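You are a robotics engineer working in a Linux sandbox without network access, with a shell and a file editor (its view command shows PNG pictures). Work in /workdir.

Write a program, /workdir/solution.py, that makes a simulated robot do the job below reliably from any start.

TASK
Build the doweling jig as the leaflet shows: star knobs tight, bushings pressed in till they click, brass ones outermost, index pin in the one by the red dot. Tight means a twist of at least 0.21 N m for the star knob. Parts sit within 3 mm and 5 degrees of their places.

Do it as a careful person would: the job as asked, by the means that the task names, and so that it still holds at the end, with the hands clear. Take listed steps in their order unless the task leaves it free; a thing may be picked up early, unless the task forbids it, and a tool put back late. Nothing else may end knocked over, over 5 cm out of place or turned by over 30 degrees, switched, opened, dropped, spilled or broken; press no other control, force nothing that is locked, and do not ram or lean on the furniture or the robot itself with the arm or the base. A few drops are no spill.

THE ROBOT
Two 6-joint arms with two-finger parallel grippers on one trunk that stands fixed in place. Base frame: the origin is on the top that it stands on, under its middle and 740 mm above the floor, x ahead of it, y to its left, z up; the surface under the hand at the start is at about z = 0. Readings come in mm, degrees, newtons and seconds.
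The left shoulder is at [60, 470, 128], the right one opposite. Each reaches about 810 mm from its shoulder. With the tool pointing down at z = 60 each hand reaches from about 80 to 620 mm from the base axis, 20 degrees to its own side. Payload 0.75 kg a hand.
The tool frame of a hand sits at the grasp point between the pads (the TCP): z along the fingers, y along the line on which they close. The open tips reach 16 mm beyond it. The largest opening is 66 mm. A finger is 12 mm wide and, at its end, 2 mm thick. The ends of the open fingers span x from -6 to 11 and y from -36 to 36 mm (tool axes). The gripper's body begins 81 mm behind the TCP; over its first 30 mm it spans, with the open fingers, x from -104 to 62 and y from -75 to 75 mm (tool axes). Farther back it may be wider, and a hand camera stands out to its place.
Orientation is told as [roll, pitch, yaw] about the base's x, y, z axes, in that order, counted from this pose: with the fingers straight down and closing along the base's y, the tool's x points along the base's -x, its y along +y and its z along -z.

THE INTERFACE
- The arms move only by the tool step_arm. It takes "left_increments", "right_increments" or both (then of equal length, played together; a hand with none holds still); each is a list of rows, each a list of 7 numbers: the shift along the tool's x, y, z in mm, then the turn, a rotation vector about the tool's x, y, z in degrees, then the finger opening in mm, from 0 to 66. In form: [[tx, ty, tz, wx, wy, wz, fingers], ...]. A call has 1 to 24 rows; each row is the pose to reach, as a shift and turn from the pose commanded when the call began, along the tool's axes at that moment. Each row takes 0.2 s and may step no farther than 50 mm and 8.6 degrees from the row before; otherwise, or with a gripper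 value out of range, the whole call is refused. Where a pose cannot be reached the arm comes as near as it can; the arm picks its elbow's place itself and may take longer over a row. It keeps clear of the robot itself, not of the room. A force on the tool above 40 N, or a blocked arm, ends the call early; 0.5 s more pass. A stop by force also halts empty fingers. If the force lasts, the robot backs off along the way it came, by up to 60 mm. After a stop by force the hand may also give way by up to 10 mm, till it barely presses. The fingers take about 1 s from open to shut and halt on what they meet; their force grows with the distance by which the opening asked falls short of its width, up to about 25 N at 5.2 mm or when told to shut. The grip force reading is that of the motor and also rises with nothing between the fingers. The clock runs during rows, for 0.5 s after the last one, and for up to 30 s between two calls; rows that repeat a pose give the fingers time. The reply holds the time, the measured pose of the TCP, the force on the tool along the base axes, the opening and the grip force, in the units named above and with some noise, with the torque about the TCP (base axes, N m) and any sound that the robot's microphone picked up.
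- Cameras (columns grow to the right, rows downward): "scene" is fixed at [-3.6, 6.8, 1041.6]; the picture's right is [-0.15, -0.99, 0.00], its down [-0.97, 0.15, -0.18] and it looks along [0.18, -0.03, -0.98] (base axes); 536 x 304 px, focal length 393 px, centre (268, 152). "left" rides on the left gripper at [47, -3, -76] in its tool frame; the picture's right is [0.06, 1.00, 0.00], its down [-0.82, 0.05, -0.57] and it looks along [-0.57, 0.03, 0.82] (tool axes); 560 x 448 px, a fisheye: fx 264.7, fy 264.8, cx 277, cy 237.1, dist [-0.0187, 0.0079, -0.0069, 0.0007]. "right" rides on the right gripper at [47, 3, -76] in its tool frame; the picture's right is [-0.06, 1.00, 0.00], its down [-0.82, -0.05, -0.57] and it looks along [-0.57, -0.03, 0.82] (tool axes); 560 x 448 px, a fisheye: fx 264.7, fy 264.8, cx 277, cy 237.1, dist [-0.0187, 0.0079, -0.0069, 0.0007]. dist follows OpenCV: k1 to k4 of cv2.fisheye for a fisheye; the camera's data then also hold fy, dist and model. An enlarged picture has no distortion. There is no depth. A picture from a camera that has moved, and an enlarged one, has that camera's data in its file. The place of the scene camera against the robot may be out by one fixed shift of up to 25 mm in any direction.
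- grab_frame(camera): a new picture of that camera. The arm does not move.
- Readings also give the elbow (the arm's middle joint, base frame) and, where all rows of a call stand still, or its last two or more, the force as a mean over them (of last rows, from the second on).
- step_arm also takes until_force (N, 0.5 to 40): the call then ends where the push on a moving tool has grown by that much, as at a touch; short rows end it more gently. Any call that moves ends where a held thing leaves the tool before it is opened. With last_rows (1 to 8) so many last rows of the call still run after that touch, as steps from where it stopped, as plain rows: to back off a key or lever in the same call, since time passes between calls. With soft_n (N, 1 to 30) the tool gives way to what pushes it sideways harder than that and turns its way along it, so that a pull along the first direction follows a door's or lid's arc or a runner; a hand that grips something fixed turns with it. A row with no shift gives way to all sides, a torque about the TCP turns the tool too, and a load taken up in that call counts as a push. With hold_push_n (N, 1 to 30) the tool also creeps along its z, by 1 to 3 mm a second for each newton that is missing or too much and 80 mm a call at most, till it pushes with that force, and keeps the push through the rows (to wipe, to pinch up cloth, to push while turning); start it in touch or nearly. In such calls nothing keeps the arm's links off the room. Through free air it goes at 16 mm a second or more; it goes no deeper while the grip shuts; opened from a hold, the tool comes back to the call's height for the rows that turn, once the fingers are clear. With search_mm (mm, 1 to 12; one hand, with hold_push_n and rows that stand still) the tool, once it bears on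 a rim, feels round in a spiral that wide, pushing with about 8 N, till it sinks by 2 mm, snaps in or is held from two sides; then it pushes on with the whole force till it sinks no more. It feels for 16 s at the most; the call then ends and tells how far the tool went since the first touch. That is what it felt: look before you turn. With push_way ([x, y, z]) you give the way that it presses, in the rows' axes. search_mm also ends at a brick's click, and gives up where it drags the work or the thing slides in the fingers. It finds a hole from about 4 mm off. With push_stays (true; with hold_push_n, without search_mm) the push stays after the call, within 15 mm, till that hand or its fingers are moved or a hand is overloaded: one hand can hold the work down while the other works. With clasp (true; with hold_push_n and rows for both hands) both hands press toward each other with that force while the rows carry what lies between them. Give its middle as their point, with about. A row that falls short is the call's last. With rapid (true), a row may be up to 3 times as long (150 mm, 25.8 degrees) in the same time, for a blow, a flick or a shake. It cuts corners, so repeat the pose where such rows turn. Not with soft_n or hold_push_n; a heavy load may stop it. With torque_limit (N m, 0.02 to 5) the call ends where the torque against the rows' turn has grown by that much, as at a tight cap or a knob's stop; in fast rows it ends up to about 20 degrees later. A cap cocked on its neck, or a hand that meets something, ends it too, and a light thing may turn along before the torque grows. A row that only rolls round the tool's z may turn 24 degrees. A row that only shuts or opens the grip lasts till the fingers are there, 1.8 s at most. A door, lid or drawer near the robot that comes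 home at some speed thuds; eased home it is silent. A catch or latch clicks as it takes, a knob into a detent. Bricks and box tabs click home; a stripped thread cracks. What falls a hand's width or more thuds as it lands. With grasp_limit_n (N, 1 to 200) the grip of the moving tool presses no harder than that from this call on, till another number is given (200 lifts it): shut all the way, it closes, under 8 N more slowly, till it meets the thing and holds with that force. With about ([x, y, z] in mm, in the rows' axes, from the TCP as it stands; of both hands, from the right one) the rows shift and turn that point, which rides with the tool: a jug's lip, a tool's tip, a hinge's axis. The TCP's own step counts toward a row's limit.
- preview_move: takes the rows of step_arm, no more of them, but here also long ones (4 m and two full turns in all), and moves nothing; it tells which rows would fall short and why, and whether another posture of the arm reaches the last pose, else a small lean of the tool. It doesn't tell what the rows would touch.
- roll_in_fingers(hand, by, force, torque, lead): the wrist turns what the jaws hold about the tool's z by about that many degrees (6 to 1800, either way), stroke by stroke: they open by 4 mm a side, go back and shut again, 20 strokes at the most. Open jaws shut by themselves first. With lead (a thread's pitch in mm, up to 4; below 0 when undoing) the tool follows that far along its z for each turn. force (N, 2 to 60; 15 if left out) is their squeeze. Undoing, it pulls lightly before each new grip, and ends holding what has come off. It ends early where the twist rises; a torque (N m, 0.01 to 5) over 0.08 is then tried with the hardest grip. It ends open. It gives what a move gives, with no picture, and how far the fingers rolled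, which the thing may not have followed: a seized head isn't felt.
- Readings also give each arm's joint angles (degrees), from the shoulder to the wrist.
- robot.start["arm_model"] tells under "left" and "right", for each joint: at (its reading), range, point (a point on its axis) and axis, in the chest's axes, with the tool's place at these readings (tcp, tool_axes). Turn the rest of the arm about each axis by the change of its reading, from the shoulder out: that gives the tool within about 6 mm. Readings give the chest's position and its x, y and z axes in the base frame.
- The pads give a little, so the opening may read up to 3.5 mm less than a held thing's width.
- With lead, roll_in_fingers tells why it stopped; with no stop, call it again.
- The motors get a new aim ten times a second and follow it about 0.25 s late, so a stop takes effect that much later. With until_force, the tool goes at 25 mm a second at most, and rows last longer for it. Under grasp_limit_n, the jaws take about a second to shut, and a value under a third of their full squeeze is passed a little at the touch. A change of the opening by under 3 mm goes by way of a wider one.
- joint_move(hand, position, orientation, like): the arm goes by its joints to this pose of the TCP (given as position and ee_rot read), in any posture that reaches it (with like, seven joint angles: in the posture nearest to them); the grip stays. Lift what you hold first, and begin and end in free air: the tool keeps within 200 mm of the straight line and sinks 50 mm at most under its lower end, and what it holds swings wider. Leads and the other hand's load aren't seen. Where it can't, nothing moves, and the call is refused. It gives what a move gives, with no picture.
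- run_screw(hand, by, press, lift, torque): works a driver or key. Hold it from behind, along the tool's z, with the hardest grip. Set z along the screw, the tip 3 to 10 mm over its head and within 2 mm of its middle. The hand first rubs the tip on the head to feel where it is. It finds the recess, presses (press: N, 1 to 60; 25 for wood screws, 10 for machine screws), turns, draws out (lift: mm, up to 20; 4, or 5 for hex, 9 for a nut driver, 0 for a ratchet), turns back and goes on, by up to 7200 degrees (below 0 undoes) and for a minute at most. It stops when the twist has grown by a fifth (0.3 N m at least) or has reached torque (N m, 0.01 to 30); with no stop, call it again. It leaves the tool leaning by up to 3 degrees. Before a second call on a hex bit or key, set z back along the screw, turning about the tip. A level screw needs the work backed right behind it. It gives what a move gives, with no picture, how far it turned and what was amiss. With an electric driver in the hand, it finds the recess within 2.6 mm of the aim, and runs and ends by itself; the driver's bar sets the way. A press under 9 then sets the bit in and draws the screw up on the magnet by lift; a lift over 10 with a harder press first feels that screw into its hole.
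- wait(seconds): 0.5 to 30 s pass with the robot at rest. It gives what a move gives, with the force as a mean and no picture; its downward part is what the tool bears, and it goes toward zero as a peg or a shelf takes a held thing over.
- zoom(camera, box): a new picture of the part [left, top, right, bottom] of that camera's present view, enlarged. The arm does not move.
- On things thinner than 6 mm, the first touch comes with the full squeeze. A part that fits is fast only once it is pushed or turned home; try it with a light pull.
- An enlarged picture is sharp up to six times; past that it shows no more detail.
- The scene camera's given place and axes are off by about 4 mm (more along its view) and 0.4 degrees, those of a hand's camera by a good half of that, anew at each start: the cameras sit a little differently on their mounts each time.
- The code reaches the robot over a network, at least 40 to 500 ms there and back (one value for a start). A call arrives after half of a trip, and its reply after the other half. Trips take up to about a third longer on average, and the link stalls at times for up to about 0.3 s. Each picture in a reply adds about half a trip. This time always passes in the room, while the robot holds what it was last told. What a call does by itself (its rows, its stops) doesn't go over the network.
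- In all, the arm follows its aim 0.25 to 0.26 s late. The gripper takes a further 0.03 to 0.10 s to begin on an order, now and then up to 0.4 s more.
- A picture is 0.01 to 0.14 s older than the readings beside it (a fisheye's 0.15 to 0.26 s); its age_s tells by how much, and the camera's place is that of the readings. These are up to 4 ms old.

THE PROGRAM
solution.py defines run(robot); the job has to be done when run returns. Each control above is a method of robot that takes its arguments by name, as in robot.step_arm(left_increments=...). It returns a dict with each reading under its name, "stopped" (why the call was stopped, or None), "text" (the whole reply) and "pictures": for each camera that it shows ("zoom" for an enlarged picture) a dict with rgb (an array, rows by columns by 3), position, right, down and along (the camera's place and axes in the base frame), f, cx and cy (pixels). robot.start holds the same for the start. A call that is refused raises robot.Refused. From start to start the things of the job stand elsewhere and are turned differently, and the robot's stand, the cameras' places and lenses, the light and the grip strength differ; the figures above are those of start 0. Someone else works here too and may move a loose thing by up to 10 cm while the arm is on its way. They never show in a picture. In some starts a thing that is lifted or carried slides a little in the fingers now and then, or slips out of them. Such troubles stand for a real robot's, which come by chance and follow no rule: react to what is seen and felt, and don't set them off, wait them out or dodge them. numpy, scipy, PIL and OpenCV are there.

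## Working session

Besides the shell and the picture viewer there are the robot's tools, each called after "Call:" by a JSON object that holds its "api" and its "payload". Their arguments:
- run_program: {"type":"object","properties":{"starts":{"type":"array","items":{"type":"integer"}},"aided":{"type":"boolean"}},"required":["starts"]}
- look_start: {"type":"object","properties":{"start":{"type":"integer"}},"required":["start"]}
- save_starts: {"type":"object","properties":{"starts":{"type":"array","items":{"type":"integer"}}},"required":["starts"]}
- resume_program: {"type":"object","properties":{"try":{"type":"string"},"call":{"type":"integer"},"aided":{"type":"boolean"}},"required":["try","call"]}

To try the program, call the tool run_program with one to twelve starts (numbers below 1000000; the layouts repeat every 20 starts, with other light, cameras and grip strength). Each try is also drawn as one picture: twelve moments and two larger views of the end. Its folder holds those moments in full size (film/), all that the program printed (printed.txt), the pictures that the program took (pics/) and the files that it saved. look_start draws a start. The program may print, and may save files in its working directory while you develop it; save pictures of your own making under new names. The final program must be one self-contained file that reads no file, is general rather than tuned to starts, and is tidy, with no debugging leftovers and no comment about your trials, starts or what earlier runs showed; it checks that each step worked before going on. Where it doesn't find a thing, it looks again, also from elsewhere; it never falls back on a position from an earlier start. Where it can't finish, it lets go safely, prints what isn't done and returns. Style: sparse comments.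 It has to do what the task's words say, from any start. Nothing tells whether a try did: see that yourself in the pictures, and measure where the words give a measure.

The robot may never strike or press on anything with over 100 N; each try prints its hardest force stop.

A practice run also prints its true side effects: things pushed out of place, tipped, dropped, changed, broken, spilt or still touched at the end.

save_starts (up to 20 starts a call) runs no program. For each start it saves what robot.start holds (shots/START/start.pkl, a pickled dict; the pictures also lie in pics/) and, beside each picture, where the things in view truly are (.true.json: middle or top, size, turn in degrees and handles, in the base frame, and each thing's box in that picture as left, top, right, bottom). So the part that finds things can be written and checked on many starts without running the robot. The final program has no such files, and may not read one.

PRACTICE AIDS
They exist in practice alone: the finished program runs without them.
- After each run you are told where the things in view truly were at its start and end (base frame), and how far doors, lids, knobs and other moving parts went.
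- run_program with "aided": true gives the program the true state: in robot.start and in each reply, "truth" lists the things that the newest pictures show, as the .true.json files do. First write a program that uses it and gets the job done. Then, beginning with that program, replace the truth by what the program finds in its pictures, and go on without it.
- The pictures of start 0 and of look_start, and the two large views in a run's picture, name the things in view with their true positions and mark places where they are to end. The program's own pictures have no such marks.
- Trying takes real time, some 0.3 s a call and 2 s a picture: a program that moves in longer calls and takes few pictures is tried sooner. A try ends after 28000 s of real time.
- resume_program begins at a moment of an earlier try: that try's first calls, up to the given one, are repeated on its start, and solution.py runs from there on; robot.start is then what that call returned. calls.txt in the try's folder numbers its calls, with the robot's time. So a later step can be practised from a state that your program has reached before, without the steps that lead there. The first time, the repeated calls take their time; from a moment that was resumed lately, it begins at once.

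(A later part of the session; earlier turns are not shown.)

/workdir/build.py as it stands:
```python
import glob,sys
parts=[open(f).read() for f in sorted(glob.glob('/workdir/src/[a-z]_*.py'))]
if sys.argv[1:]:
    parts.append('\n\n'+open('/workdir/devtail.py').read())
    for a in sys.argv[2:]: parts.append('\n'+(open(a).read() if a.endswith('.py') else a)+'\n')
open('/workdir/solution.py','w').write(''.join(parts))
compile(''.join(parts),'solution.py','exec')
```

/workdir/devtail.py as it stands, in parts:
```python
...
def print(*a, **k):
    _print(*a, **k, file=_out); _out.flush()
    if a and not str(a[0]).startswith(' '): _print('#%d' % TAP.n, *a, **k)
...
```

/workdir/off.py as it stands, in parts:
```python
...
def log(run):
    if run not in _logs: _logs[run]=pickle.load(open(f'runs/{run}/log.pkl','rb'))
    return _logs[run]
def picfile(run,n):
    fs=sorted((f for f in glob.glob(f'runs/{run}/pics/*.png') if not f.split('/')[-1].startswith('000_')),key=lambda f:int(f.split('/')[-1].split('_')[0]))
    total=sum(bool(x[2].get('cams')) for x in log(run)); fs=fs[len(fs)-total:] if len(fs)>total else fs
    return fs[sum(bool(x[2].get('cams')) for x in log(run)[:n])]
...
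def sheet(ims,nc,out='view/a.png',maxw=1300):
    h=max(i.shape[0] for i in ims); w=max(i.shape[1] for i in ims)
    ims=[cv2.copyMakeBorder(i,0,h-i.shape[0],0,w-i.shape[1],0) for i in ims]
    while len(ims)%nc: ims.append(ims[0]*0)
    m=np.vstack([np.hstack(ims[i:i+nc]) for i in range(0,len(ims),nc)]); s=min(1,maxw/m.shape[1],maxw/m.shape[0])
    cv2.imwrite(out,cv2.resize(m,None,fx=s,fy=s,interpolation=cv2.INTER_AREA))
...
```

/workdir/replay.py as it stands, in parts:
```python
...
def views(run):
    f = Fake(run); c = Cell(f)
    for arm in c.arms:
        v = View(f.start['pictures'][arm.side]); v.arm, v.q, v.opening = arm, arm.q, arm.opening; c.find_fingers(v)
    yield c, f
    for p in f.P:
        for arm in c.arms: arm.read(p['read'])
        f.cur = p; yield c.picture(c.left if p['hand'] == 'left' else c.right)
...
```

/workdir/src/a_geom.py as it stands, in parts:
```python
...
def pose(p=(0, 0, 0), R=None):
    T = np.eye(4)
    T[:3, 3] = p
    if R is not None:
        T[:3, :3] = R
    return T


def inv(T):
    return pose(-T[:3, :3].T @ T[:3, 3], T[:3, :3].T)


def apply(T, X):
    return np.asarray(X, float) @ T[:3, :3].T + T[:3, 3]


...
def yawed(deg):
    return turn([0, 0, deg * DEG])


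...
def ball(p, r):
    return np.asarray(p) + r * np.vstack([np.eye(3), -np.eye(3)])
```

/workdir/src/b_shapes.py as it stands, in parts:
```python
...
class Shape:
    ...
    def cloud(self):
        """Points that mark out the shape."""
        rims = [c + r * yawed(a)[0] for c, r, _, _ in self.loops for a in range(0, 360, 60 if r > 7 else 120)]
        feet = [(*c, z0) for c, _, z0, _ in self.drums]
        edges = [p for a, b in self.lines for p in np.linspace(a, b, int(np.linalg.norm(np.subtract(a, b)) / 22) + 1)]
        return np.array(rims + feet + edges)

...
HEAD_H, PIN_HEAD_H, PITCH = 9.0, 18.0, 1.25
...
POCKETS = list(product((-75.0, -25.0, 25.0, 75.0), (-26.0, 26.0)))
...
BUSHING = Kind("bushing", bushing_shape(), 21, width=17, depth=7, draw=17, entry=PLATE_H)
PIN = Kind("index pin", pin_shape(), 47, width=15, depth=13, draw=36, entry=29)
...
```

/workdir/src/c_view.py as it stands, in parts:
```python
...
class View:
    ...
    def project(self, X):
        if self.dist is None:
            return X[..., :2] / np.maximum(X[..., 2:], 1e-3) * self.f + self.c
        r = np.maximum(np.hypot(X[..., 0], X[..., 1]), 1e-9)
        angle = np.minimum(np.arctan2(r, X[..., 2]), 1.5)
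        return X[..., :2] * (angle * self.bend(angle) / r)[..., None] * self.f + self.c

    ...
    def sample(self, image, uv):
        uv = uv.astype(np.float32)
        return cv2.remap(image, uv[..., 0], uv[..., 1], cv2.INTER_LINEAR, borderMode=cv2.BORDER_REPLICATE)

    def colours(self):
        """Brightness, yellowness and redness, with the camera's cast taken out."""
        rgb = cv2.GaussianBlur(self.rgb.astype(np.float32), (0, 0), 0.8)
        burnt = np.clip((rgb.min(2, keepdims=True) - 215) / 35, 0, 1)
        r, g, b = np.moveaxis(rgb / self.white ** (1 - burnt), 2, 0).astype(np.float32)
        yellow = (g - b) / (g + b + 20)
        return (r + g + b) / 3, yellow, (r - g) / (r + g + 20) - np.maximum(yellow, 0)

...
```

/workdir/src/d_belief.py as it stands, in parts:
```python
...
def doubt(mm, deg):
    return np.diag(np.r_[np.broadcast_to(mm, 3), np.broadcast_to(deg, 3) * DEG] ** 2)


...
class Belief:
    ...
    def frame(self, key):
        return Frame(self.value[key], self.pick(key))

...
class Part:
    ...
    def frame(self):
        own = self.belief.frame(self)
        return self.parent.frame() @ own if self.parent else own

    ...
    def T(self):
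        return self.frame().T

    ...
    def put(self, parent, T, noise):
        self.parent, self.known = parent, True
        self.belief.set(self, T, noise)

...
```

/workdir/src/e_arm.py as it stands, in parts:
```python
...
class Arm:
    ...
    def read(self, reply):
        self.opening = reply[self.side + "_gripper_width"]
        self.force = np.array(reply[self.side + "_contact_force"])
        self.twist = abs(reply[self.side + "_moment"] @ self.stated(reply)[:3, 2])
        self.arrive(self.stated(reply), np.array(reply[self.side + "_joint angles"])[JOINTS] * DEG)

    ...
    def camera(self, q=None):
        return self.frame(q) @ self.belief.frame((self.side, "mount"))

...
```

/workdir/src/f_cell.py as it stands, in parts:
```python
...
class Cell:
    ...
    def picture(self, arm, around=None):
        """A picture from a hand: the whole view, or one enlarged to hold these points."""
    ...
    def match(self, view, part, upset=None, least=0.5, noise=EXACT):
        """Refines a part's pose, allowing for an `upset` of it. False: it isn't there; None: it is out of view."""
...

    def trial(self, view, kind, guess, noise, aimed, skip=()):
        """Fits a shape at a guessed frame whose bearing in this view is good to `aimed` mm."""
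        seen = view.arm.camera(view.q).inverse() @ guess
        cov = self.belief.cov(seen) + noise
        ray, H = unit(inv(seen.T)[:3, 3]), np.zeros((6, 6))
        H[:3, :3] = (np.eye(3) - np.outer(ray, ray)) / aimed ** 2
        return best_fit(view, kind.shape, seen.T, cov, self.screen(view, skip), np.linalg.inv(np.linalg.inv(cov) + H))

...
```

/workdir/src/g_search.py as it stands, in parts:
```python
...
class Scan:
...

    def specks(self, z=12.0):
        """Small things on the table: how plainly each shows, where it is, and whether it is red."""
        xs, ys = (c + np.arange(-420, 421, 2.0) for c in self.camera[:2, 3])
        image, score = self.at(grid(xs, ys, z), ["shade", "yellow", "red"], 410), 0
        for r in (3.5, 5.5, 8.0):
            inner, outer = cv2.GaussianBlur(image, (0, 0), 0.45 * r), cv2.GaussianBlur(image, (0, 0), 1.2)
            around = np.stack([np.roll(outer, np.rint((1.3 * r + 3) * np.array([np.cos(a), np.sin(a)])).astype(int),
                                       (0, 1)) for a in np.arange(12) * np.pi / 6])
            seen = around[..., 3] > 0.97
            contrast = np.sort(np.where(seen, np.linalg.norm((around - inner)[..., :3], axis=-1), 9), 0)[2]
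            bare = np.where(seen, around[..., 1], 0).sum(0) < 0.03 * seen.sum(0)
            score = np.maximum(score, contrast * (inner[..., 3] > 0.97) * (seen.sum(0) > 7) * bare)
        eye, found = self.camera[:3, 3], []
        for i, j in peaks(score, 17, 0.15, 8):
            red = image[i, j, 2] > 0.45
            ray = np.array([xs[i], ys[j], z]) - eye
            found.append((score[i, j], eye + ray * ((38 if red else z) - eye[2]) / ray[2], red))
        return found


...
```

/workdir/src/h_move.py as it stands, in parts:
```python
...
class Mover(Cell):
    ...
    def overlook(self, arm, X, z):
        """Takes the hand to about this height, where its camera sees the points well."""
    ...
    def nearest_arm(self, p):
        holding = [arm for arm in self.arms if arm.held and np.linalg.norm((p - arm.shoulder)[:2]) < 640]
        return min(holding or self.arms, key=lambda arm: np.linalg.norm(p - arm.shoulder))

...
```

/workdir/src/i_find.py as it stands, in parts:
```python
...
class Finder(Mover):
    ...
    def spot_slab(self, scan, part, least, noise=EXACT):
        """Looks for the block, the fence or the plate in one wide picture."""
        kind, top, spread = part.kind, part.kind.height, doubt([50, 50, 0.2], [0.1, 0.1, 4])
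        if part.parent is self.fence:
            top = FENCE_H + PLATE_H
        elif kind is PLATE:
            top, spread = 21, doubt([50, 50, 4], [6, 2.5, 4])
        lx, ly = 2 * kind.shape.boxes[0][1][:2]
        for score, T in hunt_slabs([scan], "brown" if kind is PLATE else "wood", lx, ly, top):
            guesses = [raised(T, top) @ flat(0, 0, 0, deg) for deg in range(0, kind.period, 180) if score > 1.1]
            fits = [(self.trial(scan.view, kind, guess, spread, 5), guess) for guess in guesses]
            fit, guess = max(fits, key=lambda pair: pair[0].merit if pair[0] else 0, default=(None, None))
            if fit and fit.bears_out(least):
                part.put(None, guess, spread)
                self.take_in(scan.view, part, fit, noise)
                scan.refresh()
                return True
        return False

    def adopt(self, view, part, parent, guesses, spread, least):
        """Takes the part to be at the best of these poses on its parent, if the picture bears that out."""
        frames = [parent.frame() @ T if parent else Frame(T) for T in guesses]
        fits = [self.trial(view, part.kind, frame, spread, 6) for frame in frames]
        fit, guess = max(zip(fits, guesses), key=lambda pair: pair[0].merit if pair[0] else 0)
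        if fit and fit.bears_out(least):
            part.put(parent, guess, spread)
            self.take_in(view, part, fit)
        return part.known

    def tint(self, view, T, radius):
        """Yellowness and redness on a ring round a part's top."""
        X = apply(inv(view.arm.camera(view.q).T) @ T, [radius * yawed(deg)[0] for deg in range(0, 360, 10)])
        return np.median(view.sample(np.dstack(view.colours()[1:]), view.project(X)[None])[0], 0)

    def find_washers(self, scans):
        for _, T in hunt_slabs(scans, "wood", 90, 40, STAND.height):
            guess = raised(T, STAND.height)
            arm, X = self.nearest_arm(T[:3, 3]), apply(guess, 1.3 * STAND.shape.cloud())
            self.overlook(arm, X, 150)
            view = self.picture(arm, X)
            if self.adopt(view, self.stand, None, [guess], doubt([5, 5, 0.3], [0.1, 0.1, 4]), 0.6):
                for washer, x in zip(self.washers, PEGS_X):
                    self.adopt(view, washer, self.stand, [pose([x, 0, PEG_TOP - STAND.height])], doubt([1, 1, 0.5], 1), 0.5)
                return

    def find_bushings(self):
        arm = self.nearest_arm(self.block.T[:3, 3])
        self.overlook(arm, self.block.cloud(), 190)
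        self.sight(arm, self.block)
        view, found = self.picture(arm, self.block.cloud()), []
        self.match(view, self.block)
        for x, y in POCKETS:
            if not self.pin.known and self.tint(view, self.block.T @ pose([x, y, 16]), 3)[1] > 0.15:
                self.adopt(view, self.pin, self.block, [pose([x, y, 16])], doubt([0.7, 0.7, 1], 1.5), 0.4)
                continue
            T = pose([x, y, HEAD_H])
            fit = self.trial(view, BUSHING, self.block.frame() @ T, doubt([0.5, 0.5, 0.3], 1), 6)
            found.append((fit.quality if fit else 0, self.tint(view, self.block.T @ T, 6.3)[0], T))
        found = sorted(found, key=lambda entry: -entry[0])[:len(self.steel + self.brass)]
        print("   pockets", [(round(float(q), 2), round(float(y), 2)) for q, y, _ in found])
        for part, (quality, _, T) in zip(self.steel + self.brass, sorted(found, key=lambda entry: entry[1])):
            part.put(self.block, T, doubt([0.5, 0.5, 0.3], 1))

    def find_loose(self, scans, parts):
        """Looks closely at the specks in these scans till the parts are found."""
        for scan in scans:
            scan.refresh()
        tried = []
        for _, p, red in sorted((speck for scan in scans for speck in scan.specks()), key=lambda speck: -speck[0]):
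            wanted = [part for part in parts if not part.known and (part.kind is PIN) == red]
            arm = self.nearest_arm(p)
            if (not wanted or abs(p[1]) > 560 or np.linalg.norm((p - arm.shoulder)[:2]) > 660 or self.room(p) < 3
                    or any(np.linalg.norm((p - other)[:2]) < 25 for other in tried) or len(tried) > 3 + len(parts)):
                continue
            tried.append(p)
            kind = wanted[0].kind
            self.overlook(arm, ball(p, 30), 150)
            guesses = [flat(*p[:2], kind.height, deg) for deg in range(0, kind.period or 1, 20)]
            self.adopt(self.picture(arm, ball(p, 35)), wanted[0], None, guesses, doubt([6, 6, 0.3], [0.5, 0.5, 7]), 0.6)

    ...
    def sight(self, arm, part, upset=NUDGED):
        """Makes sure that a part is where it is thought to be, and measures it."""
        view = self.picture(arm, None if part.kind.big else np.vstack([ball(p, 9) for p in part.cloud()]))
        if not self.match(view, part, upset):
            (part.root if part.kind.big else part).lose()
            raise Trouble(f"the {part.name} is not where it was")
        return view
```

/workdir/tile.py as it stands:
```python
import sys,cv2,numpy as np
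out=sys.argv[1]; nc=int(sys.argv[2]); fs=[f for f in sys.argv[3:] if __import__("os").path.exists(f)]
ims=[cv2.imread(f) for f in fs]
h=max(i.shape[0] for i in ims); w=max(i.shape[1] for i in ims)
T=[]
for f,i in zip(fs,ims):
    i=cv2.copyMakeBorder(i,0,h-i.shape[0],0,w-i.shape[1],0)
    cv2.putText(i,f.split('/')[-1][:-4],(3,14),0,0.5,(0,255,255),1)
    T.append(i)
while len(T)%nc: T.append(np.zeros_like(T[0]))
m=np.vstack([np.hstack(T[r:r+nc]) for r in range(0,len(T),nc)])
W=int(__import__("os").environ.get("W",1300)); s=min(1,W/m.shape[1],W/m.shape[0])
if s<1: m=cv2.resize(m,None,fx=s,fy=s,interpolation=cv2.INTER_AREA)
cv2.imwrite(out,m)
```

```bash
cd /workdir && grep -B3 -A3 pockets runs/014_start2[04]/detail.txt | cut -c1-200; python - <<'E'
exec(open('off.py').read())
for run in ('014_start12','014_start20','014_start24'):
    L=log(run); print([(i,n) for i,(n,k,e) in enumerate(L[:56]) if n=='zoom'])
E
```

```text
runs/014_start20/detail.txt-  #37 trial bushing q0.86 n42 s0
runs/014_start20/detail.txt-  #37 trial bushing q0.77 n44 s0
runs/014_start20/detail.txt-  #37 trial bushing q0.80 n44 s0
runs/014_start20/detail.txt:   pockets [(0.91, -0.0), (0.86, 0.01), (0.81, -0.0), (0.8, 0.0), (0.77, 0.28), (0.68, 0.02)]
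runs/014_start20/detail.txt-  #39 trial index pin q0.21 n80 s3
runs/014_start20/detail.txt-  #41 trial star knob q0.77 n143 s20
runs/014_start20/detail.txt-  #41 trial star knob q0.77 n143 s25
--
runs/014_start24/detail.txt-  #34 trial bushing q0.88 n42 s0
runs/014_start24/detail.txt-  #34 trial bushing q0.84 n44 s0
runs/014_start24/detail.txt-  #34 trial bushing q0.73 n44 s1
runs/014_start24/detail.txt:   pockets [(0.93, -0.0), (0.88, 0.0), (0.86, 0.0), (0.84, 0.28), (0.8, 0.03), (0.73, 0.0)]
runs/014_start24/detail.txt-  #36 trial index pin q0.93 n59 s0
runs/014_start24/detail.txt-  #38 trial star knob q0.20 n213 s7
runs/014_start24/detail.txt-  #38 trial star knob q0.17 n213 s4
[(29, 'zoom'), (34, 'zoom'), (36, 'zoom'), (38, 'zoom'), (40, 'zoom')]
[(29, 'zoom'), (31, 'zoom'), (33, 'zoom'), (37, 'zoom'), (39, 'zoom'), (41, 'zoom'), (44, 'zoom'), (47, 'zoom'), (50, 'zoom'), (52, 'zoom'), (54, 'zoom')]
[(29, 'zoom'), (34, 'zoom'), (36, 'zoom'), (38, 'zoom'), (41, 'zoom'), (43, 'zoom'), (45, 'zoom'), (48, 'zoom'), (51, 'zoom')]
```

```bash
cd /workdir && python - <<'E'
exec(open('off.py').read())
ims=[cv2.imread(picfile(r,n)) for r,n in (('014_start12',34),('014_start20',37),('014_start24',34))]
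print([i.shape for i in ims])
sheet(ims,3,maxw=1500)
E
```

```text
[(560, 560, 3), (560, 560, 3), (560, 560, 3)]
```

View /workdir/view/a.png

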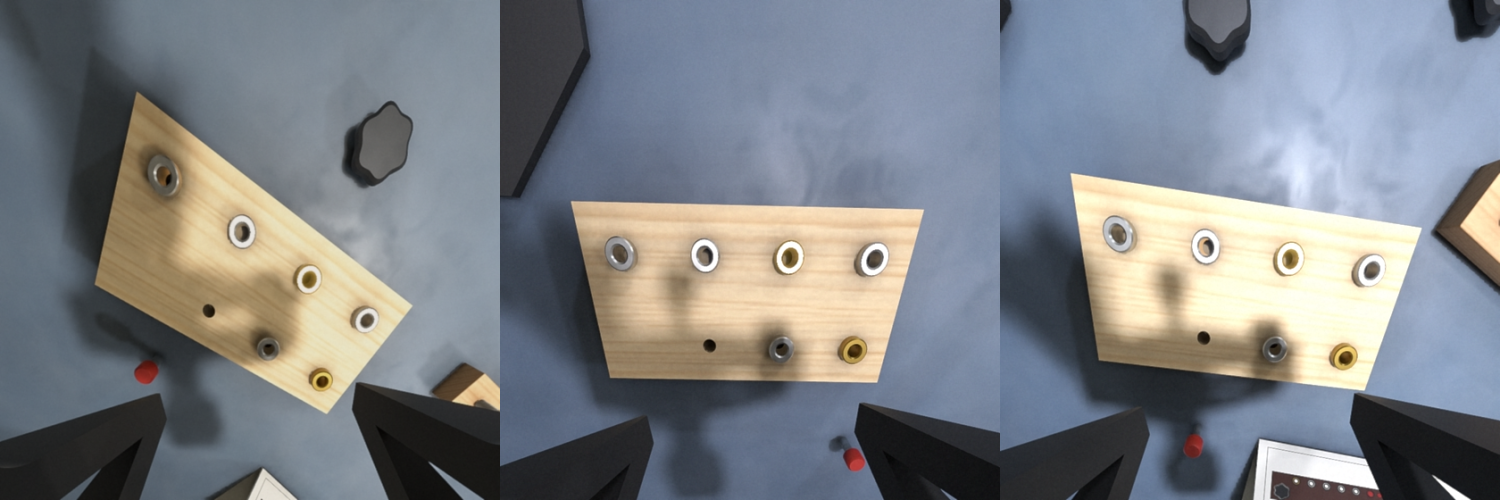

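```bash
cd /workdir && python - <<'E'
import re
def sub(f,a,b):
    s=open(f).read(); assert s.count(a)==1,(f,a,s.count(a)); open(f,'w').write(s.replace(a,b))
f='src/i_find.py'
s=open(f).read()
i=s.index('    def tint('); j=s.index('    def find_washers')
s=s[:i]+'''    def tint(self, view, T, radii):
        """Yellowness and redness on rings round a part's top."""
        X = [r * yawed(deg)[0] for r in radii for deg in range(0, 360, 15)]
        uv = view.project(apply(inv(view.arm.camera(view.q).T) @ T, X))
        return view.sample(np.dstack(view.colours()[1:]), uv[None])[0].T

'''+s[j:]
i=s.index('    def find_bushings('); j=s.index('    def find_loose')
s=s[:i]+'''    def find_bushings(self):
        """Sorts the bushings in the block by colour. Glare bleaches brass, so it may take several views."""
        arm, bushings = self.nearest_arm(self.block.T[:3, 3]), self.steel + self.brass
        seats, play = [pose([x, y, HEAD_H]) for x, y in POCKETS], doubt([0.5, 0.5, 0.3], 1)
        quality, top, whole = np.zeros((3, len(seats)))
        for shift in (0, -60, 60):
            self.overlook(arm, self.block.cloud() + shift * self.block.T[:3, 0], 190)
            self.sight(arm, self.block)
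            view = self.picture(arm, self.block.cloud())
            self.match(view, self.block)
            for k, seat in enumerate(seats):
                head = pose([*seat[:2, 3], PIN_HEAD_H - 2])
                if np.median(self.tint(view, self.block.T @ head, [3])[1]) > 0.15:
                    if not self.pin.known:
                        self.adopt(view, self.pin, self.block, [head], doubt([0.7, 0.7, 1], 1.5), 0.4)
                    continue
                fit = self.trial(view, BUSHING, self.block.frame() @ seat, play, skip=bushings)
                if fit and fit.count > 25 and fit.quality > 0.4:
                    quality[k] = max(quality[k], fit.quality)
                    top[k] = max(top[k], np.median(self.tint(view, self.block.T @ seat, [6.3])[0]))
                    whole[k] = max(whole[k], np.percentile(self.tint(view, self.block.T @ seat, [3, 4.5, 6, 7.5])[0], 80))
            filled = sorted(np.argsort(-quality)[:len(bushings)], key=lambda k: top[k] + whole[k])
            print("   pockets", quality.round(2).tolist(), top.round(2).tolist(), whole.round(2).tolist())
            if quality[filled].min() > 0.55 and np.diff((top + whole)[filled])[len(self.steel) - 1] > 0.2:
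                break
        for part, k in zip(bushings, filled):
            if quality[k]:
                part.put(self.block, seats[k], play)

'''+s[j:]
open(f,'w').write(s)
sub(f,"fits = [self.trial(view, part.kind, frame, spread, 6) for frame in frames]","fits = [self.trial(view, part.kind, frame, spread) for frame in frames]")
sub(f,"self.trial(scan.view, kind, guess, spread, 5)","self.trial(scan.view, kind, guess, spread, 8)")
sub(f,"doubt([5, 5, 0.3], [0.1, 0.1, 4]), 0.6)","doubt([8, 8, 0.3], [0.1, 0.1, 5]), 0.6)")
sub(f,"""        for _, p, red in sorted((speck for scan in scans for speck in scan.specks()), key=lambda speck: -speck[0]):
            wanted = [part for part in parts if not part.known and (part.kind is PIN) == red]
            arm = self.nearest_arm(p)
            if (not wanted or abs(p[1]) > 560 or""","""        for _, p, hue in sorted((speck for scan in scans for speck in scan.specks()), key=lambda speck: -speck[0]):
            wanted = [part for part in parts if not part.known and (part.kind is PIN) == (hue == "red")
                      and (hue != "yellow" or part in self.brass)]
            arm = self.nearest_arm(p)
            if (not wanted or abs(p[1]) > 560 or p[0] > 560 or""")
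sub(f,"self.adopt(self.picture(arm, ball(p, 35)), wanted[0], None, guesses, doubt([6, 6, 0.3], [0.5, 0.5, 7]), 0.6)","self.adopt(self.picture(arm, ball(p, 42)), wanted[0], None, guesses, doubt([9, 9, 0.3], [0.5, 0.5, 7]), 0.55)")
f='src/f_cell.py'
sub(f,"def trial(self, view, kind, guess, noise, aimed, skip=()):","def trial(self, view, kind, guess, noise, aimed=50.0, skip=()):")
f='src/g_search.py'
sub(f,"""            red = image[i, j, 2] > 0.45
""","""            hue = "red" if image[i, j, 2] > 0.45 else "yellow" if image[i, j, 1] > 0.2 else "grey"
""")
sub(f,"((38 if red else z) - eye[2]) / ray[2], red))","((38 if hue == \"red\" else z) - eye[2]) / ray[2], hue))")
sub(f,"def specks(self, z=12.0):","def specks(self, z=15.0):")
sub(f,"where it is, and whether it is red.","where it is, and its hue.")
E
python build.py dev
```

```text
(no output)
```

Call:
{"api": "run_program", "payload": {"starts": [41,45,47,49,52,56]}}

```text
start 41: the program ran to its end; ended at 287 s after 145 calls; force stops 0; side effects: dj plate is still touched; picture: runs/015_start41/film.png
truly, at the start (base frame, mm): beech jig fence middle [224.0, 8.0, 26.0], turned -134.0 degrees; drilled jig plate middle [245.0, 460.0, 13.0], turned -87.0 degrees; index pin middle [348.0, -311.0, 29.0], turned -109.0 degrees; thick washer middle [140.0, 305.0, 24.0], turned -90.0 degrees; thick washer middle [140.0, 255.0, 24.0], turned -90.0 degrees; brass drill bushing middle [381.0, -217.0, 35.0], turned -109.0 degrees; steel drill bushing middle [332.0, -200.0, 35.0], turned -109.0 degrees; steel drill bushing middle [282.0, -341.0, 35.0], turned -109.0 degrees; steel drill bushing middle [365.0, -264.0, 35.0], turned -109.0 degrees; steel drill bushing middle [299.0, -294.0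, 35.0], turned -109.0 degrees; brass drill bushing middle [316.0, -247.0, 35.0], turned -109.0 degrees; star knob middle [194.0, -163.0, 12.0], turned -126.0 degrees; star knob middle [57.0, -155.0, 12.0], turned -31.0 degrees; leaflet middle [488.0, 97.0, 133.0], turned -97.0 degrees; bushing block middle [332.0, -279.0, 18.0], turned -109.0 degrees
truly, at the end (base frame, mm): beech jig fence middle [206.0, -55.0, 26.0], turned -160.0 degrees; drilled jig plate middle [306.0, 405.0, 202.0], turned 179.0 degrees; index pin middle [348.0, -311.0, 29.0], turned -109.0 degrees; thick washer middle [140.0, 305.0, 24.0], turned -90.0 degrees; thick washer middle [140.0, 255.0, 24.0], turned -90.0 degrees; brass drill bushing middle [381.0, -217.0, 35.0], turned -109.0 degrees; steel drill bushing middle [332.0, -200.0, 35.0], turned -109.0 degrees; steel drill bushing middle [282.0, -341.0, 35.0], turned -109.0 degrees; steel drill bushing middle [365.0, -264.0, 35.0], turned -109.0 degrees; steel drill bushing middle [299.0, -294.0, 35.0], turned -109.0 degrees; brass drill bushing middle [316.0, -247.0, 35.0], turned -109.0 degrees; star knob middle [194.0, -163.0, 12.0], turned -126.0 degrees; star knob middle [57.0, -155.0, 12.0], turned -31.0 degrees; bushing block middle [332.0, -279.0, 18.0], turned -109.0 degrees; small primed panel middle [289.0, 750.0, 78.0], turned -90.0 degrees; leaflet middle [488.0, 97.0, 133.0], turned -97.0 degrees
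#82 Trying again: the plate did not go in.
#97 Trying again: the plate did not go in.
#111 Trying again: the plate did not go in.
#127 Trying again: the plate did not go in.
#143 Stopped: the plate did not go in. Not done: plate, washer, washer, star knob, star knob, steel bushing, steel bushing, steel bushing, steel bushing, brass bushing, brass bushing, index pin.
#145 sim 287 s real 439 s cpu 20 s

start 45: the program ran to its end; ended at 762 s after 325 calls; force stops 0; side effects: none; picture: runs/015_start45/film.png
truly, at the start (base frame, mm): beech jig fence middle [231.0, 58.0, 26.0], turned -124.0 degrees; drilled jig plate middle [230.0, 376.0, 16.0], turned 75.0 degrees; index pin middle [321.0, -201.0, 24.0], turned -150.0 degrees; thick washer middle [140.0, 305.0, 24.0], turned -90.0 degrees; thick washer middle [140.0, 255.0, 24.0], turned -90.0 degrees; brass drill bushing middle [243.0, -171.0, 35.0], turned -93.0 degrees; steel drill bushing middle [191.0, -169.0, 35.0], turned -93.0 degrees; steel drill bushing middle [183.0, -318.0, 35.0], turned -93.0 degrees; steel drill bushing middle [240.0, -221.0, 35.0], turned -93.0 degrees; steel drill bushing middle [186.0, -269.0, 35.0], turned -93.0 degrees; brass drill bushing middle [188.0, -219.0, 35.0], turned -93.0 degrees; star knob middle [104.0, -121.0, 12.0], turned 19.0 degrees; star knob middle [3.0, -192.0, 12.0], turned 54.0 degrees; leaflet middle [457.0, 87.0, 133.0], turned -95.0 degrees; bushing block middle [213.0, -245.0, 18.0], turned -93.0 degrees
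truly, at the end (base frame, mm): beech jig fence middle [168.0, -18.0, 26.0], turned -54.0 degrees; drilled jig plate middle [159.0, -25.0, 36.0], turned -54.0 degrees; index pin middle [321.0, -201.0, 24.0], turned -150.0 degrees; thick washer middle [104.0, 69.0, 44.0], turned -142.0 degrees; thick washer middle [231.0, -105.0, 44.0], turned -127.0 degrees; brass drill bushing middle [244.0, -174.0, 35.0], turned -93.0 degrees; steel drill bushing middle [192.0, -171.0, 35.0], turned -93.0 degrees; steel drill bushing middle [183.0, -321.0, 35.0], turned -93.0 degrees; steel drill bushing middle [241.0, -224.0, 35.0], turned -93.0 degrees; steel drill bushing middle [186.0, -271.0, 35.0], turned -93.0 degrees; brass drill bushing middle [189.0, -221.0, 35.0], turned -93.0 degrees; star knob middle [104.0, 69.0, 58.0], turned -178.0 degrees; star knob middle [232.0, -106.0, 58.0], turned -109.0 degrees; bushing block middle [213.0, -247.0, 18.0], turned -93.0 degrees; small primed panel middle [289.0, 750.0, 78.0], turned -90.0 degrees; leaflet middle [457.0, 87.0, 133.0], turned -95.0 degrees
#256 Trying again: the plate is not where it was.
#277 Trying again: the star knob is not where it was.
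#322 Trying again: no hand can take the star knob to its place.
#323 Trying again: no hand can take the star knob to its place.
#324 Stopped: no hand can take the star knob to its place. Not done: star knob, steel bushing, steel bushing, steel bushing, steel bushing, brass bushing, brass bushing, index pin.
#325 sim 762 s real 1321 s cpu 42 s

start 47: the program ran to its end; ended at 265 s after 133 calls; force stops 0; side effects: dj plate is still touched; picture: runs/015_start47/film.png
truly, at the start (base frame, mm): beech jig fence middle [132.0, -13.0, 26.0], turned -84.0 degrees; drilled jig plate middle [416.0, 400.0, 6.0], turned 70.0 degrees; index pin middle [415.0, -256.0, 24.0], turned -116.0 degrees; thick washer middle [190.0, 305.0, 24.0], turned -90.0 degrees; thick washer middle [190.0, 255.0, 24.0], turned -90.0 degrees; brass drill bushing middle [296.0, -185.0, 35.0], turned -90.0 degrees; steel drill bushing middle [244.0, -185.0, 35.0], turned -90.0 degrees; steel drill bushing middle [244.0, -335.0, 35.0], turned -90.0 degrees; steel drill bushing middle [296.0, -235.0, 35.0], turned -90.0 degrees; steel drill bushing middle [244.0, -285.0, 35.0], turned -90.0 degrees; brass drill bushing middle [244.0, -235.0, 35.0], turned -90.0 degrees; star knob middle [150.0, -199.0, 12.0], turned -127.0 degrees; star knob middle [5.0, -241.0, 12.0], turned 137.0 degrees; leaflet middle [458.0, -9.0, 133.0], turned -96.0 degrees; bushing block middle [270.0, -260.0, 18.0], turned -90.0 degrees
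truly, at the end (base frame, mm): beech jig fence middle [200.0, -42.0, 26.0], turned -150.0 degrees; drilled jig plate middle [304.0, 412.0, 202.0], turned 180.0 degrees; index pin middle [415.0, -256.0, 24.0], turned -116.0 degrees; thick washer middle [190.0, 305.0, 24.0], turned -90.0 degrees; thick washer middle [190.0, 255.0, 24.0], turned -90.0 degrees; brass drill bushing middle [296.0, -185.0, 35.0], turned -90.0 degrees; steel drill bushing middle [244.0, -185.0, 35.0], turned -90.0 degrees; steel drill bushing middle [244.0, -335.0, 35.0], turned -90.0 degrees; steel drill bushing middle [296.0, -235.0, 35.0], turned -90.0 degrees; steel drill bushing middle [244.0, -285.0, 35.0], turned -90.0 degrees; brass drill bushing middle [244.0, -235.0, 35.0], turned -90.0 degrees; star knob middle [150.0, -199.0, 12.0], turned -127.0 degrees; star knob middle [5.0, -241.0, 12.0], turned 137.0 degrees; bushing block middle [270.0, -260.0, 18.0], turned -90.0 degrees
#62 Trying again: the plate is not where it was.
#88 Trying again: the plate did not go in.
#104 Trying again: the plate did not go in.
#117 Trying again: the plate did not go in.
#131 Stopped: the plate did not go in. Not done: plate, washer, washer, star knob, star knob, steel bushing, steel bushing, steel bushing, steel bushing, brass bushing, brass bushing, index pin.
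#133 sim 265 s real 415 s cpu 22 s

start 49: the program ran to its end; ended at 225 s after 114 calls; force stops 0; side effects: none; picture: runs/015_start49/film.png
truly, at the start (base frame, mm): beech jig fence middle [309.0, -6.0, 26.0], turned 117.0 degrees; drilled jig plate middle [311.0, 420.0, 12.0], turned -11.0 degrees; index pin middle [398.0, -273.0, 29.0], turned -86.0 degrees; thick washer middle [190.0, 305.0, 24.0], turned -90.0 degrees; thick washer middle [190.0, 255.0, 24.0], turned -90.0 degrees; brass drill bushing middle [391.0, -173.0, 35.0], turned -86.0 degrees; steel drill bushing middle [340.0, -177.0, 35.0], turned -86.0 degrees; steel drill bushing middle [350.0, -327.0, 35.0], turned -86.0 degrees; steel drill bushing middle [395.0, -223.0, 35.0], turned -86.0 degrees; steel drill bushing middle [347.0, -277.0, 35.0], turned -86.0 degrees; brass drill bushing middle [343.0, -227.0, 35.0], turned -86.0 degrees; star knob middle [181.0, -64.0, 12.0], turned -101.0 degrees; star knob middle [84.0, -204.0, 12.0], turned 21.0 degrees; leaflet middle [518.0, 97.0, 133.0], turned -89.0 degrees; bushing block middle [371.0, -250.0, 18.0], turned -86.0 degrees
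truly, at the end (base frame, mm): beech jig fence middle [256.0, -110.0, 18.0], turned 26.0 degrees; drilled jig plate middle [250.0, -68.0, 40.0], turned 26.0 degrees; index pin middle [398.0, -273.0, 29.0], turned -86.0 degrees; thick washer middle [190.0, 305.0, 24.0], turned -90.0 degrees; thick washer middle [190.0, 147.0, 2.0], turned -103.0 degrees; brass drill bushing middle [391.0, -173.0, 35.0], turned -86.0 degrees; steel drill bushing middle [340.0, -177.0, 35.0], turned -86.0 degrees; steel drill bushing middle [350.0, -327.0, 35.0], turned -86.0 degrees; steel drill bushing middle [395.0, -223.0, 35.0], turned -86.0 degrees; steel drill bushing middle [347.0, -277.0, 35.0], turned -86.0 degrees; brass drill bushing middle [343.0, -227.0, 35.0], turned -86.0 degrees; star knob middle [84.0, -204.0, 12.0], turned 21.0 degrees; bushing block middle [371.0, -250.0, 18.0], turned -86.0 degrees; small primed panel middle [270.0, 750.0, 78.0], turned -90.0 degrees; small primed panel middle [339.0, 750.0, 78.0], turned -90.0 degrees; leaflet middle [518.0, 97.0, 133.0], turned -89.0 degrees
#57 Trying again: the fence is not where it was.
#106 Trying again: the washer cannot be set in with this grip.
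#108 Trying again: no hand can take the washer to its place.
#110 Trying again: no hand can take the washer to its place.
#112 Trying again: no hand can take the washer to its place.
#113 Stopped: no hand can take the washer to its place. Not done: washer, washer, star knob, star knob, steel bushing, steel bushing, steel bushing, steel bushing, brass bushing, brass bushing, index pin.
#114 sim 225 s real 317 s cpu 25 s

start 52: the program ran to its end; ended at 568 s after 247 calls; force stops 0; side effects: none; picture: runs/015_start52/film.png
truly, at the start (base frame, mm): beech jig fence middle [246.0, 57.0, 26.0], turned -87.0 degrees; drilled jig plate middle [357.0, 307.0, 16.0], turned -86.0 degrees; index pin middle [407.0, -295.0, 24.0], turned 108.0 degrees; thick washer middle [240.0, 305.0, 24.0], turned -90.0 degrees; thick washer middle [240.0, 255.0, 24.0], turned -90.0 degrees; brass drill bushing middle [323.0, -181.0, 35.0], turned -81.0 degrees; steel drill bushing middle [272.0, -189.0, 35.0], turned -81.0 degrees; steel drill bushing middle [294.0, -337.0, 35.0], turned -81.0 degrees; steel drill bushing middle [331.0, -231.0, 35.0], turned -81.0 degrees; steel drill bushing middle [286.0, -288.0, 35.0], turned -81.0 degrees; brass drill bushing middle [279.0, -239.0, 35.0], turned -81.0 degrees; star knob middle [202.0, -248.0, 12.0], turned 129.0 degrees; star knob middle [127.0, -293.0, 12.0], turned 125.0 degrees; leaflet middle [578.0, 45.0, 133.0], turned -101.0 degrees; bushing block middle [308.0, -259.0, 18.0], turned -81.0 degrees
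truly, at the end (base frame, mm): beech jig fence middle [268.0, 69.0, 26.0], turned 137.0 degrees; drilled jig plate middle [260.0, 60.0, 36.0], turned -42.0 degrees; thick washer middle [188.0, 142.0, 44.0], turned -87.0 degrees; thick washer middle [347.0, -4.0, 44.0], turned -153.0 degrees; brass drill bushing middle [323.0, -181.0, 35.0], turned -81.0 degrees; steel drill bushing middle [272.0, -189.0, 35.0], turned -81.0 degrees; steel drill bushing middle [294.0, -337.0, 35.0], turned -81.0 degrees; steel drill bushing middle [331.0, -231.0, 35.0], turned -81.0 degrees; steel drill bushing middle [286.0, -288.0, 35.0], turned -81.0 degrees; brass drill bushing middle [279.0, -239.0, 35.0], turned -81.0 degrees; star knob middle [202.0, -248.0, 12.0], turned 129.0 degrees; star knob middle [347.0, -4.0, 58.0], turned -94.0 degrees; bushing block middle [308.0, -259.0, 18.0], turned -81.0 degrees
#180 Trying again: the plate is not where it was.
#197 Trying again: the fence is nowhere to be seen.
#213 Trying again: the fence is nowhere to be seen.
#229 Trying again: the fence is nowhere to be seen.
#245 Stopped: the fence is nowhere to be seen. Not done: star knob, star knob, steel bushing, steel bushing, steel bushing, steel bushing, brass bushing, brass bushing, index pin.
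#247 sim 568 s real 890 s cpu 34 s

start 56: the program ran to its end; ended at 237 s after 126 calls; force stops 5, the hardest at 53 N; side effects: dj washer2 is still touched; picture: runs/015_start56/film.png
truly, at the start (base frame, mm): beech jig fence middle [278.0, 85.0, 26.0], turned 126.0 degrees; drilled jig plate middle [47.0, 191.0, 6.0], turned -92.0 degrees; index pin middle [338.0, -204.0, 29.0], turned -82.0 degrees; thick washer middle [190.0, 305.0, 24.0], turned -90.0 degrees; thick washer middle [190.0, 255.0, 24.0], turned -90.0 degrees; brass drill bushing middle [325.0, -105.0, 35.0], turned -82.0 degrees; steel drill bushing middle [273.0, -112.0, 35.0], turned -82.0 degrees; steel drill bushing middle [293.0, -261.0, 35.0], turned -82.0 degrees; steel drill bushing middle [332.0, -155.0, 35.0], turned -82.0 degrees; steel drill bushing middle [287.0, -211.0, 35.0], turned -82.0 degrees; brass drill bushing middle [280.0, -162.0, 35.0], turned -82.0 degrees; star knob middle [172.0, -85.0, 12.0], turned 114.0 degrees; star knob middle [124.0, -192.0, 12.0], turned 22.0 degrees; bushing block middle [309.0, -183.0, 18.0], turned -82.0 degrees; leaflet middle [523.0, 20.0, 133.0], turned -99.0 degrees
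truly, at the end (base frame, mm): beech jig fence middle [235.0, 25.0, 26.0], turned 160.0 degrees; drilled jig plate middle [239.0, 36.0, 36.0], turned 160.0 degrees; index pin middle [338.0, -204.0, 29.0], turned -82.0 degrees; thick washer middle [190.0, 305.0, 24.0], turned -90.0 degrees; thick washer middle [310.0, 410.0, 200.0], turned -24.0 degrees; brass drill bushing middle [325.0, -105.0, 35.0], turned -82.0 degrees; steel drill bushing middle [273.0, -112.0, 35.0], turned -82.0 degrees; steel drill bushing middle [293.0, -261.0, 35.0], turned -82.0 degrees; steel drill bushing middle [332.0, -155.0, 35.0], turned -82.0 degrees; steel drill bushing middle [287.0, -211.0, 35.0], turned -82.0 degrees; brass drill bushing middle [280.0, -162.0, 35.0], turned -82.0 degrees; star knob middle [172.0, -85.0, 12.0], turned 114.0 degrees; star knob middle [124.0, -192.0, 12.0], turned 22.0 degrees; bushing block middle [309.0, -183.0, 18.0], turned -82.0 degrees; small primed panel middle [340.0, 750.0, 78.0], turned -90.0 degrees; small primed panel middle [270.0, 750.0, 78.0], turned -90.0 degrees
#101 Trying again: the left arm stopped in row 6 (left hand): the force on the tool passed its limit at 53 N (the readings are from after the stop); the commanded pose is now the measured one.
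#107 Trying again: the left arm stopped in row 6 (left hand): the force on the tool passed its limit at 49 N (the readings are from after the stop); the commanded pose is now the measured one.
#113 Trying again: the left arm stopped in row 5 (left hand): the force on the tool passed its limit at 48 N (the readings are from after the stop); the commanded pose is now the measured one.
#119 Trying again: the left arm stopped in row 6 (left hand): the force on the tool passed its limit at 47 N (the readings are from after the stop); the commanded pose is now the measured one.
#125 Stopped: the left arm stopped in row 6 (left hand): the force on the tool passed its limit at 49 N (the readings are from after the stop); the commanded pose is now the measured one. Not done: washer, washer, star knob, star knob, steel bushing, steel bushing, steel bushing, steel bushing, brass bushing, brass bushing, index pin.
#126 sim 237 s real 343 s cpu 25 s
```

```bash
cd /workdir && sed -n '/pockets/,/#97/p' runs/015_start41/detail.txt | cut -c1-200; echo; sed -n '/pockets/,/#104/p' runs/015_start47/detail.txt | cut -c1-200
```

```text
   pockets [0.0, 0.86, 0.0, 0.64, 0.75, 0.79, 0.78, 0.59] [0.0, 0.0, 0.0, 0.0, 0.0, 0.12, 0.31, 0.01] [0.0, 0.06, 0.0, 0.08, 0.07, 0.26, 0.44, 0.11]
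  #36 trial star knob q0.84 n186 s24
  #36 trial star knob q0.85 n186 s34
  #36 trial star knob q0.79 n188 s30
  #38 trial star knob q0.78 n152 s19
  #38 trial star knob q0.78 n153 s7
  #38 trial star knob q0.78 n153 s11
  found [('bushing', [334, -273, 36]), ('fence', [225, 13, 30]), ('plate', [244, 466, 19]), ('washer ', [139, 285, 10]), ('index p', [351, -305, 52]), ('washer', [140, 259, 26]), ('washer', [139, 310,
 == step 1 lay_fence call 38 t 84
   site 5116 [210. -48.] 20 cost 62 low 30 high 116 left 557 right 523
  #40 match fence ok  q0.90 n190 s1 [-0.5  0.5  0.6]
  #45 match fence ok  q0.86 n228 s0 / q0.86 n229 s0 [-0.1  0.2  0. ] grip [ 2.8 -0.  -5.9] tilt 0.3
  #47 match fence ok  q0.76 n228 s0 / q0.82 n226 s3 [ 3.8  1.4 -0.4] grip [-1.2  0.  -5.5] tilt 0.7
  #52 match fence ok  q0.88 n177 s4 / q0.89 n178 s1 [-2.5 -0.8 -0.2]
 == step 2 fit_plate call 52 t 105
  #55 match plate ok  q0.84 n258 s10 / q0.84 n258 s8 [0.6 1.3 2.3]
  #66 match plate ok  q0.95 n280 s1 [-0.4 -0.3  0.4] grip [2.6 0.1 6. ] tilt 0.7
  #69 match fence ok  q0.85 n79 s1 / q0.89 n78 s1 [-1.2 -0.4  0.3]
  #70 match plate ok  q0.96 n280 s0 [-0. -0.  0.] grip [2.6 0.1 6. ] tilt 0.8
  #73 match plate ok  q0.96 n280 s0 [-0. -0.  0.] grip [2.6 0.2 6. ] tilt 0.9
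  #79 aimed [ 0.1 -0.8  6. ] [-0.9 -0.7 -0.1] F [  6.1 -22.9  -3.1] w 57.6
  #80 dipped [-1.   1.4  1.1] [-0.  -0.6 -0.1] F [-3.5 10.6  0.2] w 57.6
  #81 wiggled [ 0.5 -0.6  0.7] [-0.5 -0.7  0.4] F [ 1.6 -5.3  1.6] w 57.6
  #82 wiggled [0.1 0.  0.4] [-0.1 -0.8 -0. ] F [-4.2 12.  -0.8] w 57.6
Trying again: the plate did not go in.
  #86 match fence ok  q0.83 n76 s0 / q0.83 n75 s0 [-0.4 -0.7 -0.1]
  #87 match plate ok  q0.97 n280 s2 [-0. -0. -0.] grip [2.6 0.2 6. ] tilt 0.9
  #90 match plate ok  q0.97 n280 s0 [-0.  0. -0.] grip [2.6 0.2 6. ] tilt 0.9
  #94 aimed [ 0.1 -0.4  2.9] [-0.3 -0.5 -0.1] F [-2.5  7.8 -1.6] w 57.6
  #95 dipped [ 0.6 -1.5  0.8] [-0.7 -0.4 -0.1] F [-0.5  2.5  5.7] w 57.6
  #96 wiggled [ 0.8 -2.8  0.7] [-0.8 -0.4  0.3] F [  2.8 -11.2   7.7] w 57.6
  #97 wiggled [ 0.2 -0.1  0.6] [ 0.2 -0.4 -0.3] F [-0.4  2.2  6.4] w 57.6

   pockets [0.5, 0.91, 0.45, 0.93, 0.77, 0.93, 0.87, 0.79] [0.13, 0.01, 0.13, 0.0, 0.02, 0.0, 0.3, 0.0] [0.14, 0.07, 0.17, 0.09, 0.11, 0.22, 0.44, 0.08]
  #36 match bushing block ok  q1.00 n92 s0 [ 0.  -0.   0.1]
  #37 match bushing block ok  q1.00 n78 s1 [ 0.2  0.2 -0.1]
  #37 trial bushing q0.48 n39 s4
  #37 trial bushing q0.78 n37 s0
  #37 trial bushing q0.33 n39 s8
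  #37 trial bushing q0.70 n37 s0
  #37 trial bushing q0.72 n39 s1
  #37 trial bushing q0.82 n39 s1
  #37 trial bushing q0.95 n36 s0
  #37 trial bushing q0.89 n37 s1
   pockets [0.5, 0.91, 0.45, 0.93, 0.77, 0.93, 0.95, 0.89] [0.13, 0.01, 0.13, 0.0, 0.02, 0.0, 0.3, 0.0] [0.14, 0.08, 0.17, 0.09, 0.11, 0.38, 0.44, 0.09]
  #39 trial index pin q0.96 n122 s2
  #41 trial star knob q0.87 n135 s31
  #41 trial star knob q0.86 n135 s19
  #41 trial star knob q0.85 n133 s23
  #43 trial star knob q0.72 n132 s9
  #43 trial star knob q0.75 n131 s20
  #43 trial star knob q0.75 n131 s6
  found [('bushing', [273, -259, 36]), ('fence', [134, -13, 30]), ('plate', [417, 400, 14]), ('washer ', [192, 279, 10]), ('index p', [418, -254, 47]), ('washer', [192, 253, 26]), ('washer', [192, 304
 == step 1 lay_fence call 43 t 92
   site 4181 [202. -40.] 30 cost 64 low 33 high 121 left 566 right 538
  #45 match fence ok  q0.89 n188 s4 [-0.1  0.7  1.2]
  #52 match fence ok  q0.95 n223 s0 [ 0.   0.4 -0.3] grip [ 2.6 -0.  -3.7] tilt 0.2
  #54 match fence ok  q0.83 n223 s0 / q0.84 n222 s0 [-0.1 -0.1 -0.1] grip [ 2.7 -0.  -3.6] tilt 0.2
  #59 match fence ok  q0.87 n177 s1 / q0.83 n180 s1 [-0.8 -0.1 -0.5]
 == step 2 fit_plate call 59 t 119
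  #62 match plate BAD q0.13 n258 s1 / q0.27 n244 s11 [0. 0. 0.]
Trying again: the plate is not where it was.
  #66 trial plate q0.97 n171 s3
  #66 trial plate q0.67 n171 s1
  #68 match plate ok  q0.98 n256 s8 [ 2.6  0.6 -1.1]
  #73 match plate ok  q0.99 n277 s1 [ 0.3  0.6 -0.2] grip [4.1 0.2 4.7] tilt 1.0
  #76 match fence ok  q0.81 n75 s1 / q0.80 n74 s1 [-0.2 -0.8  0.1]
  #77 match plate ok  q0.97 n277 s0 [ 0.  0. -0.] grip [4.2 0.1 4.7] tilt 1.1
  #80 match plate ok  q0.99 n277 s0 [-0.  0.  0.] grip [4.2 0.1 4.7] tilt 1.1
  #85 aimed [-1.1  0.6  3.7] [-0.2 -0.5  0. ] F [ 1.5 -2.4 -6.3] w 57.5
  #86 dipped [-0.6 -0.4  1. ] [-0.3 -0.6  0. ] F [-3.4 14.1  4.4] w 57.5
  #87 wiggled [-0.3 -1.5  1. ] [-0.4 -0.6  0.1] F [ 0.4 -2.5  7.9] w 57.5
  #88 wiggled [-0.5 -1.2  1. ] [-0.3 -0.7 -0.1] F [ 2.3 -9.8 11.2] w 57.5
Trying again: the plate did not go in.
  #92 match fence ok  q0.79 n76 s1 / q0.79 n76 s1 [-0.3 -0.7 -0.3]
  #93 match plate ok  q0.98 n277 s1 [-0. -0. -0.] grip [4.2 0.1 4.7] tilt 1.4
  #96 match plate ok  q0.98 n277 s0 [-0. -0.  0.] grip [4.1 0.1 4.7] tilt 1.4
  #101 aimed [-0.6 -1.6  5.8] [-0.8 -0.9  0.1] F [  4.7 -17.3  -3. ] w 57.5
  #102 dipped [-1.  -1.6  1.1] [-0.5 -0.9  0.2] F [-3.   8.5  3.9] w 57.5
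  #103 wiggled [-1.  -1.4  1.1] [-0.4 -0.8 -0. ] F [-4.  13.3  0.9] w 57.5
  #104 wiggled [-0.7 -1.2  1. ] [-0.4 -0.5  0.2] F [  3.  -10.9   9.3] w 57.5
```

```bash
cd /workdir && R=runs/015_start41; W=1700 python tile.py view/a.png 3 $R/fit0040.jpg $R/fit0047.jpg $R/fit0052.jpg $R/fit0069.jpg $R/fit0073.jpg $R/fit0086.jpg
```

```text
(no output)
```

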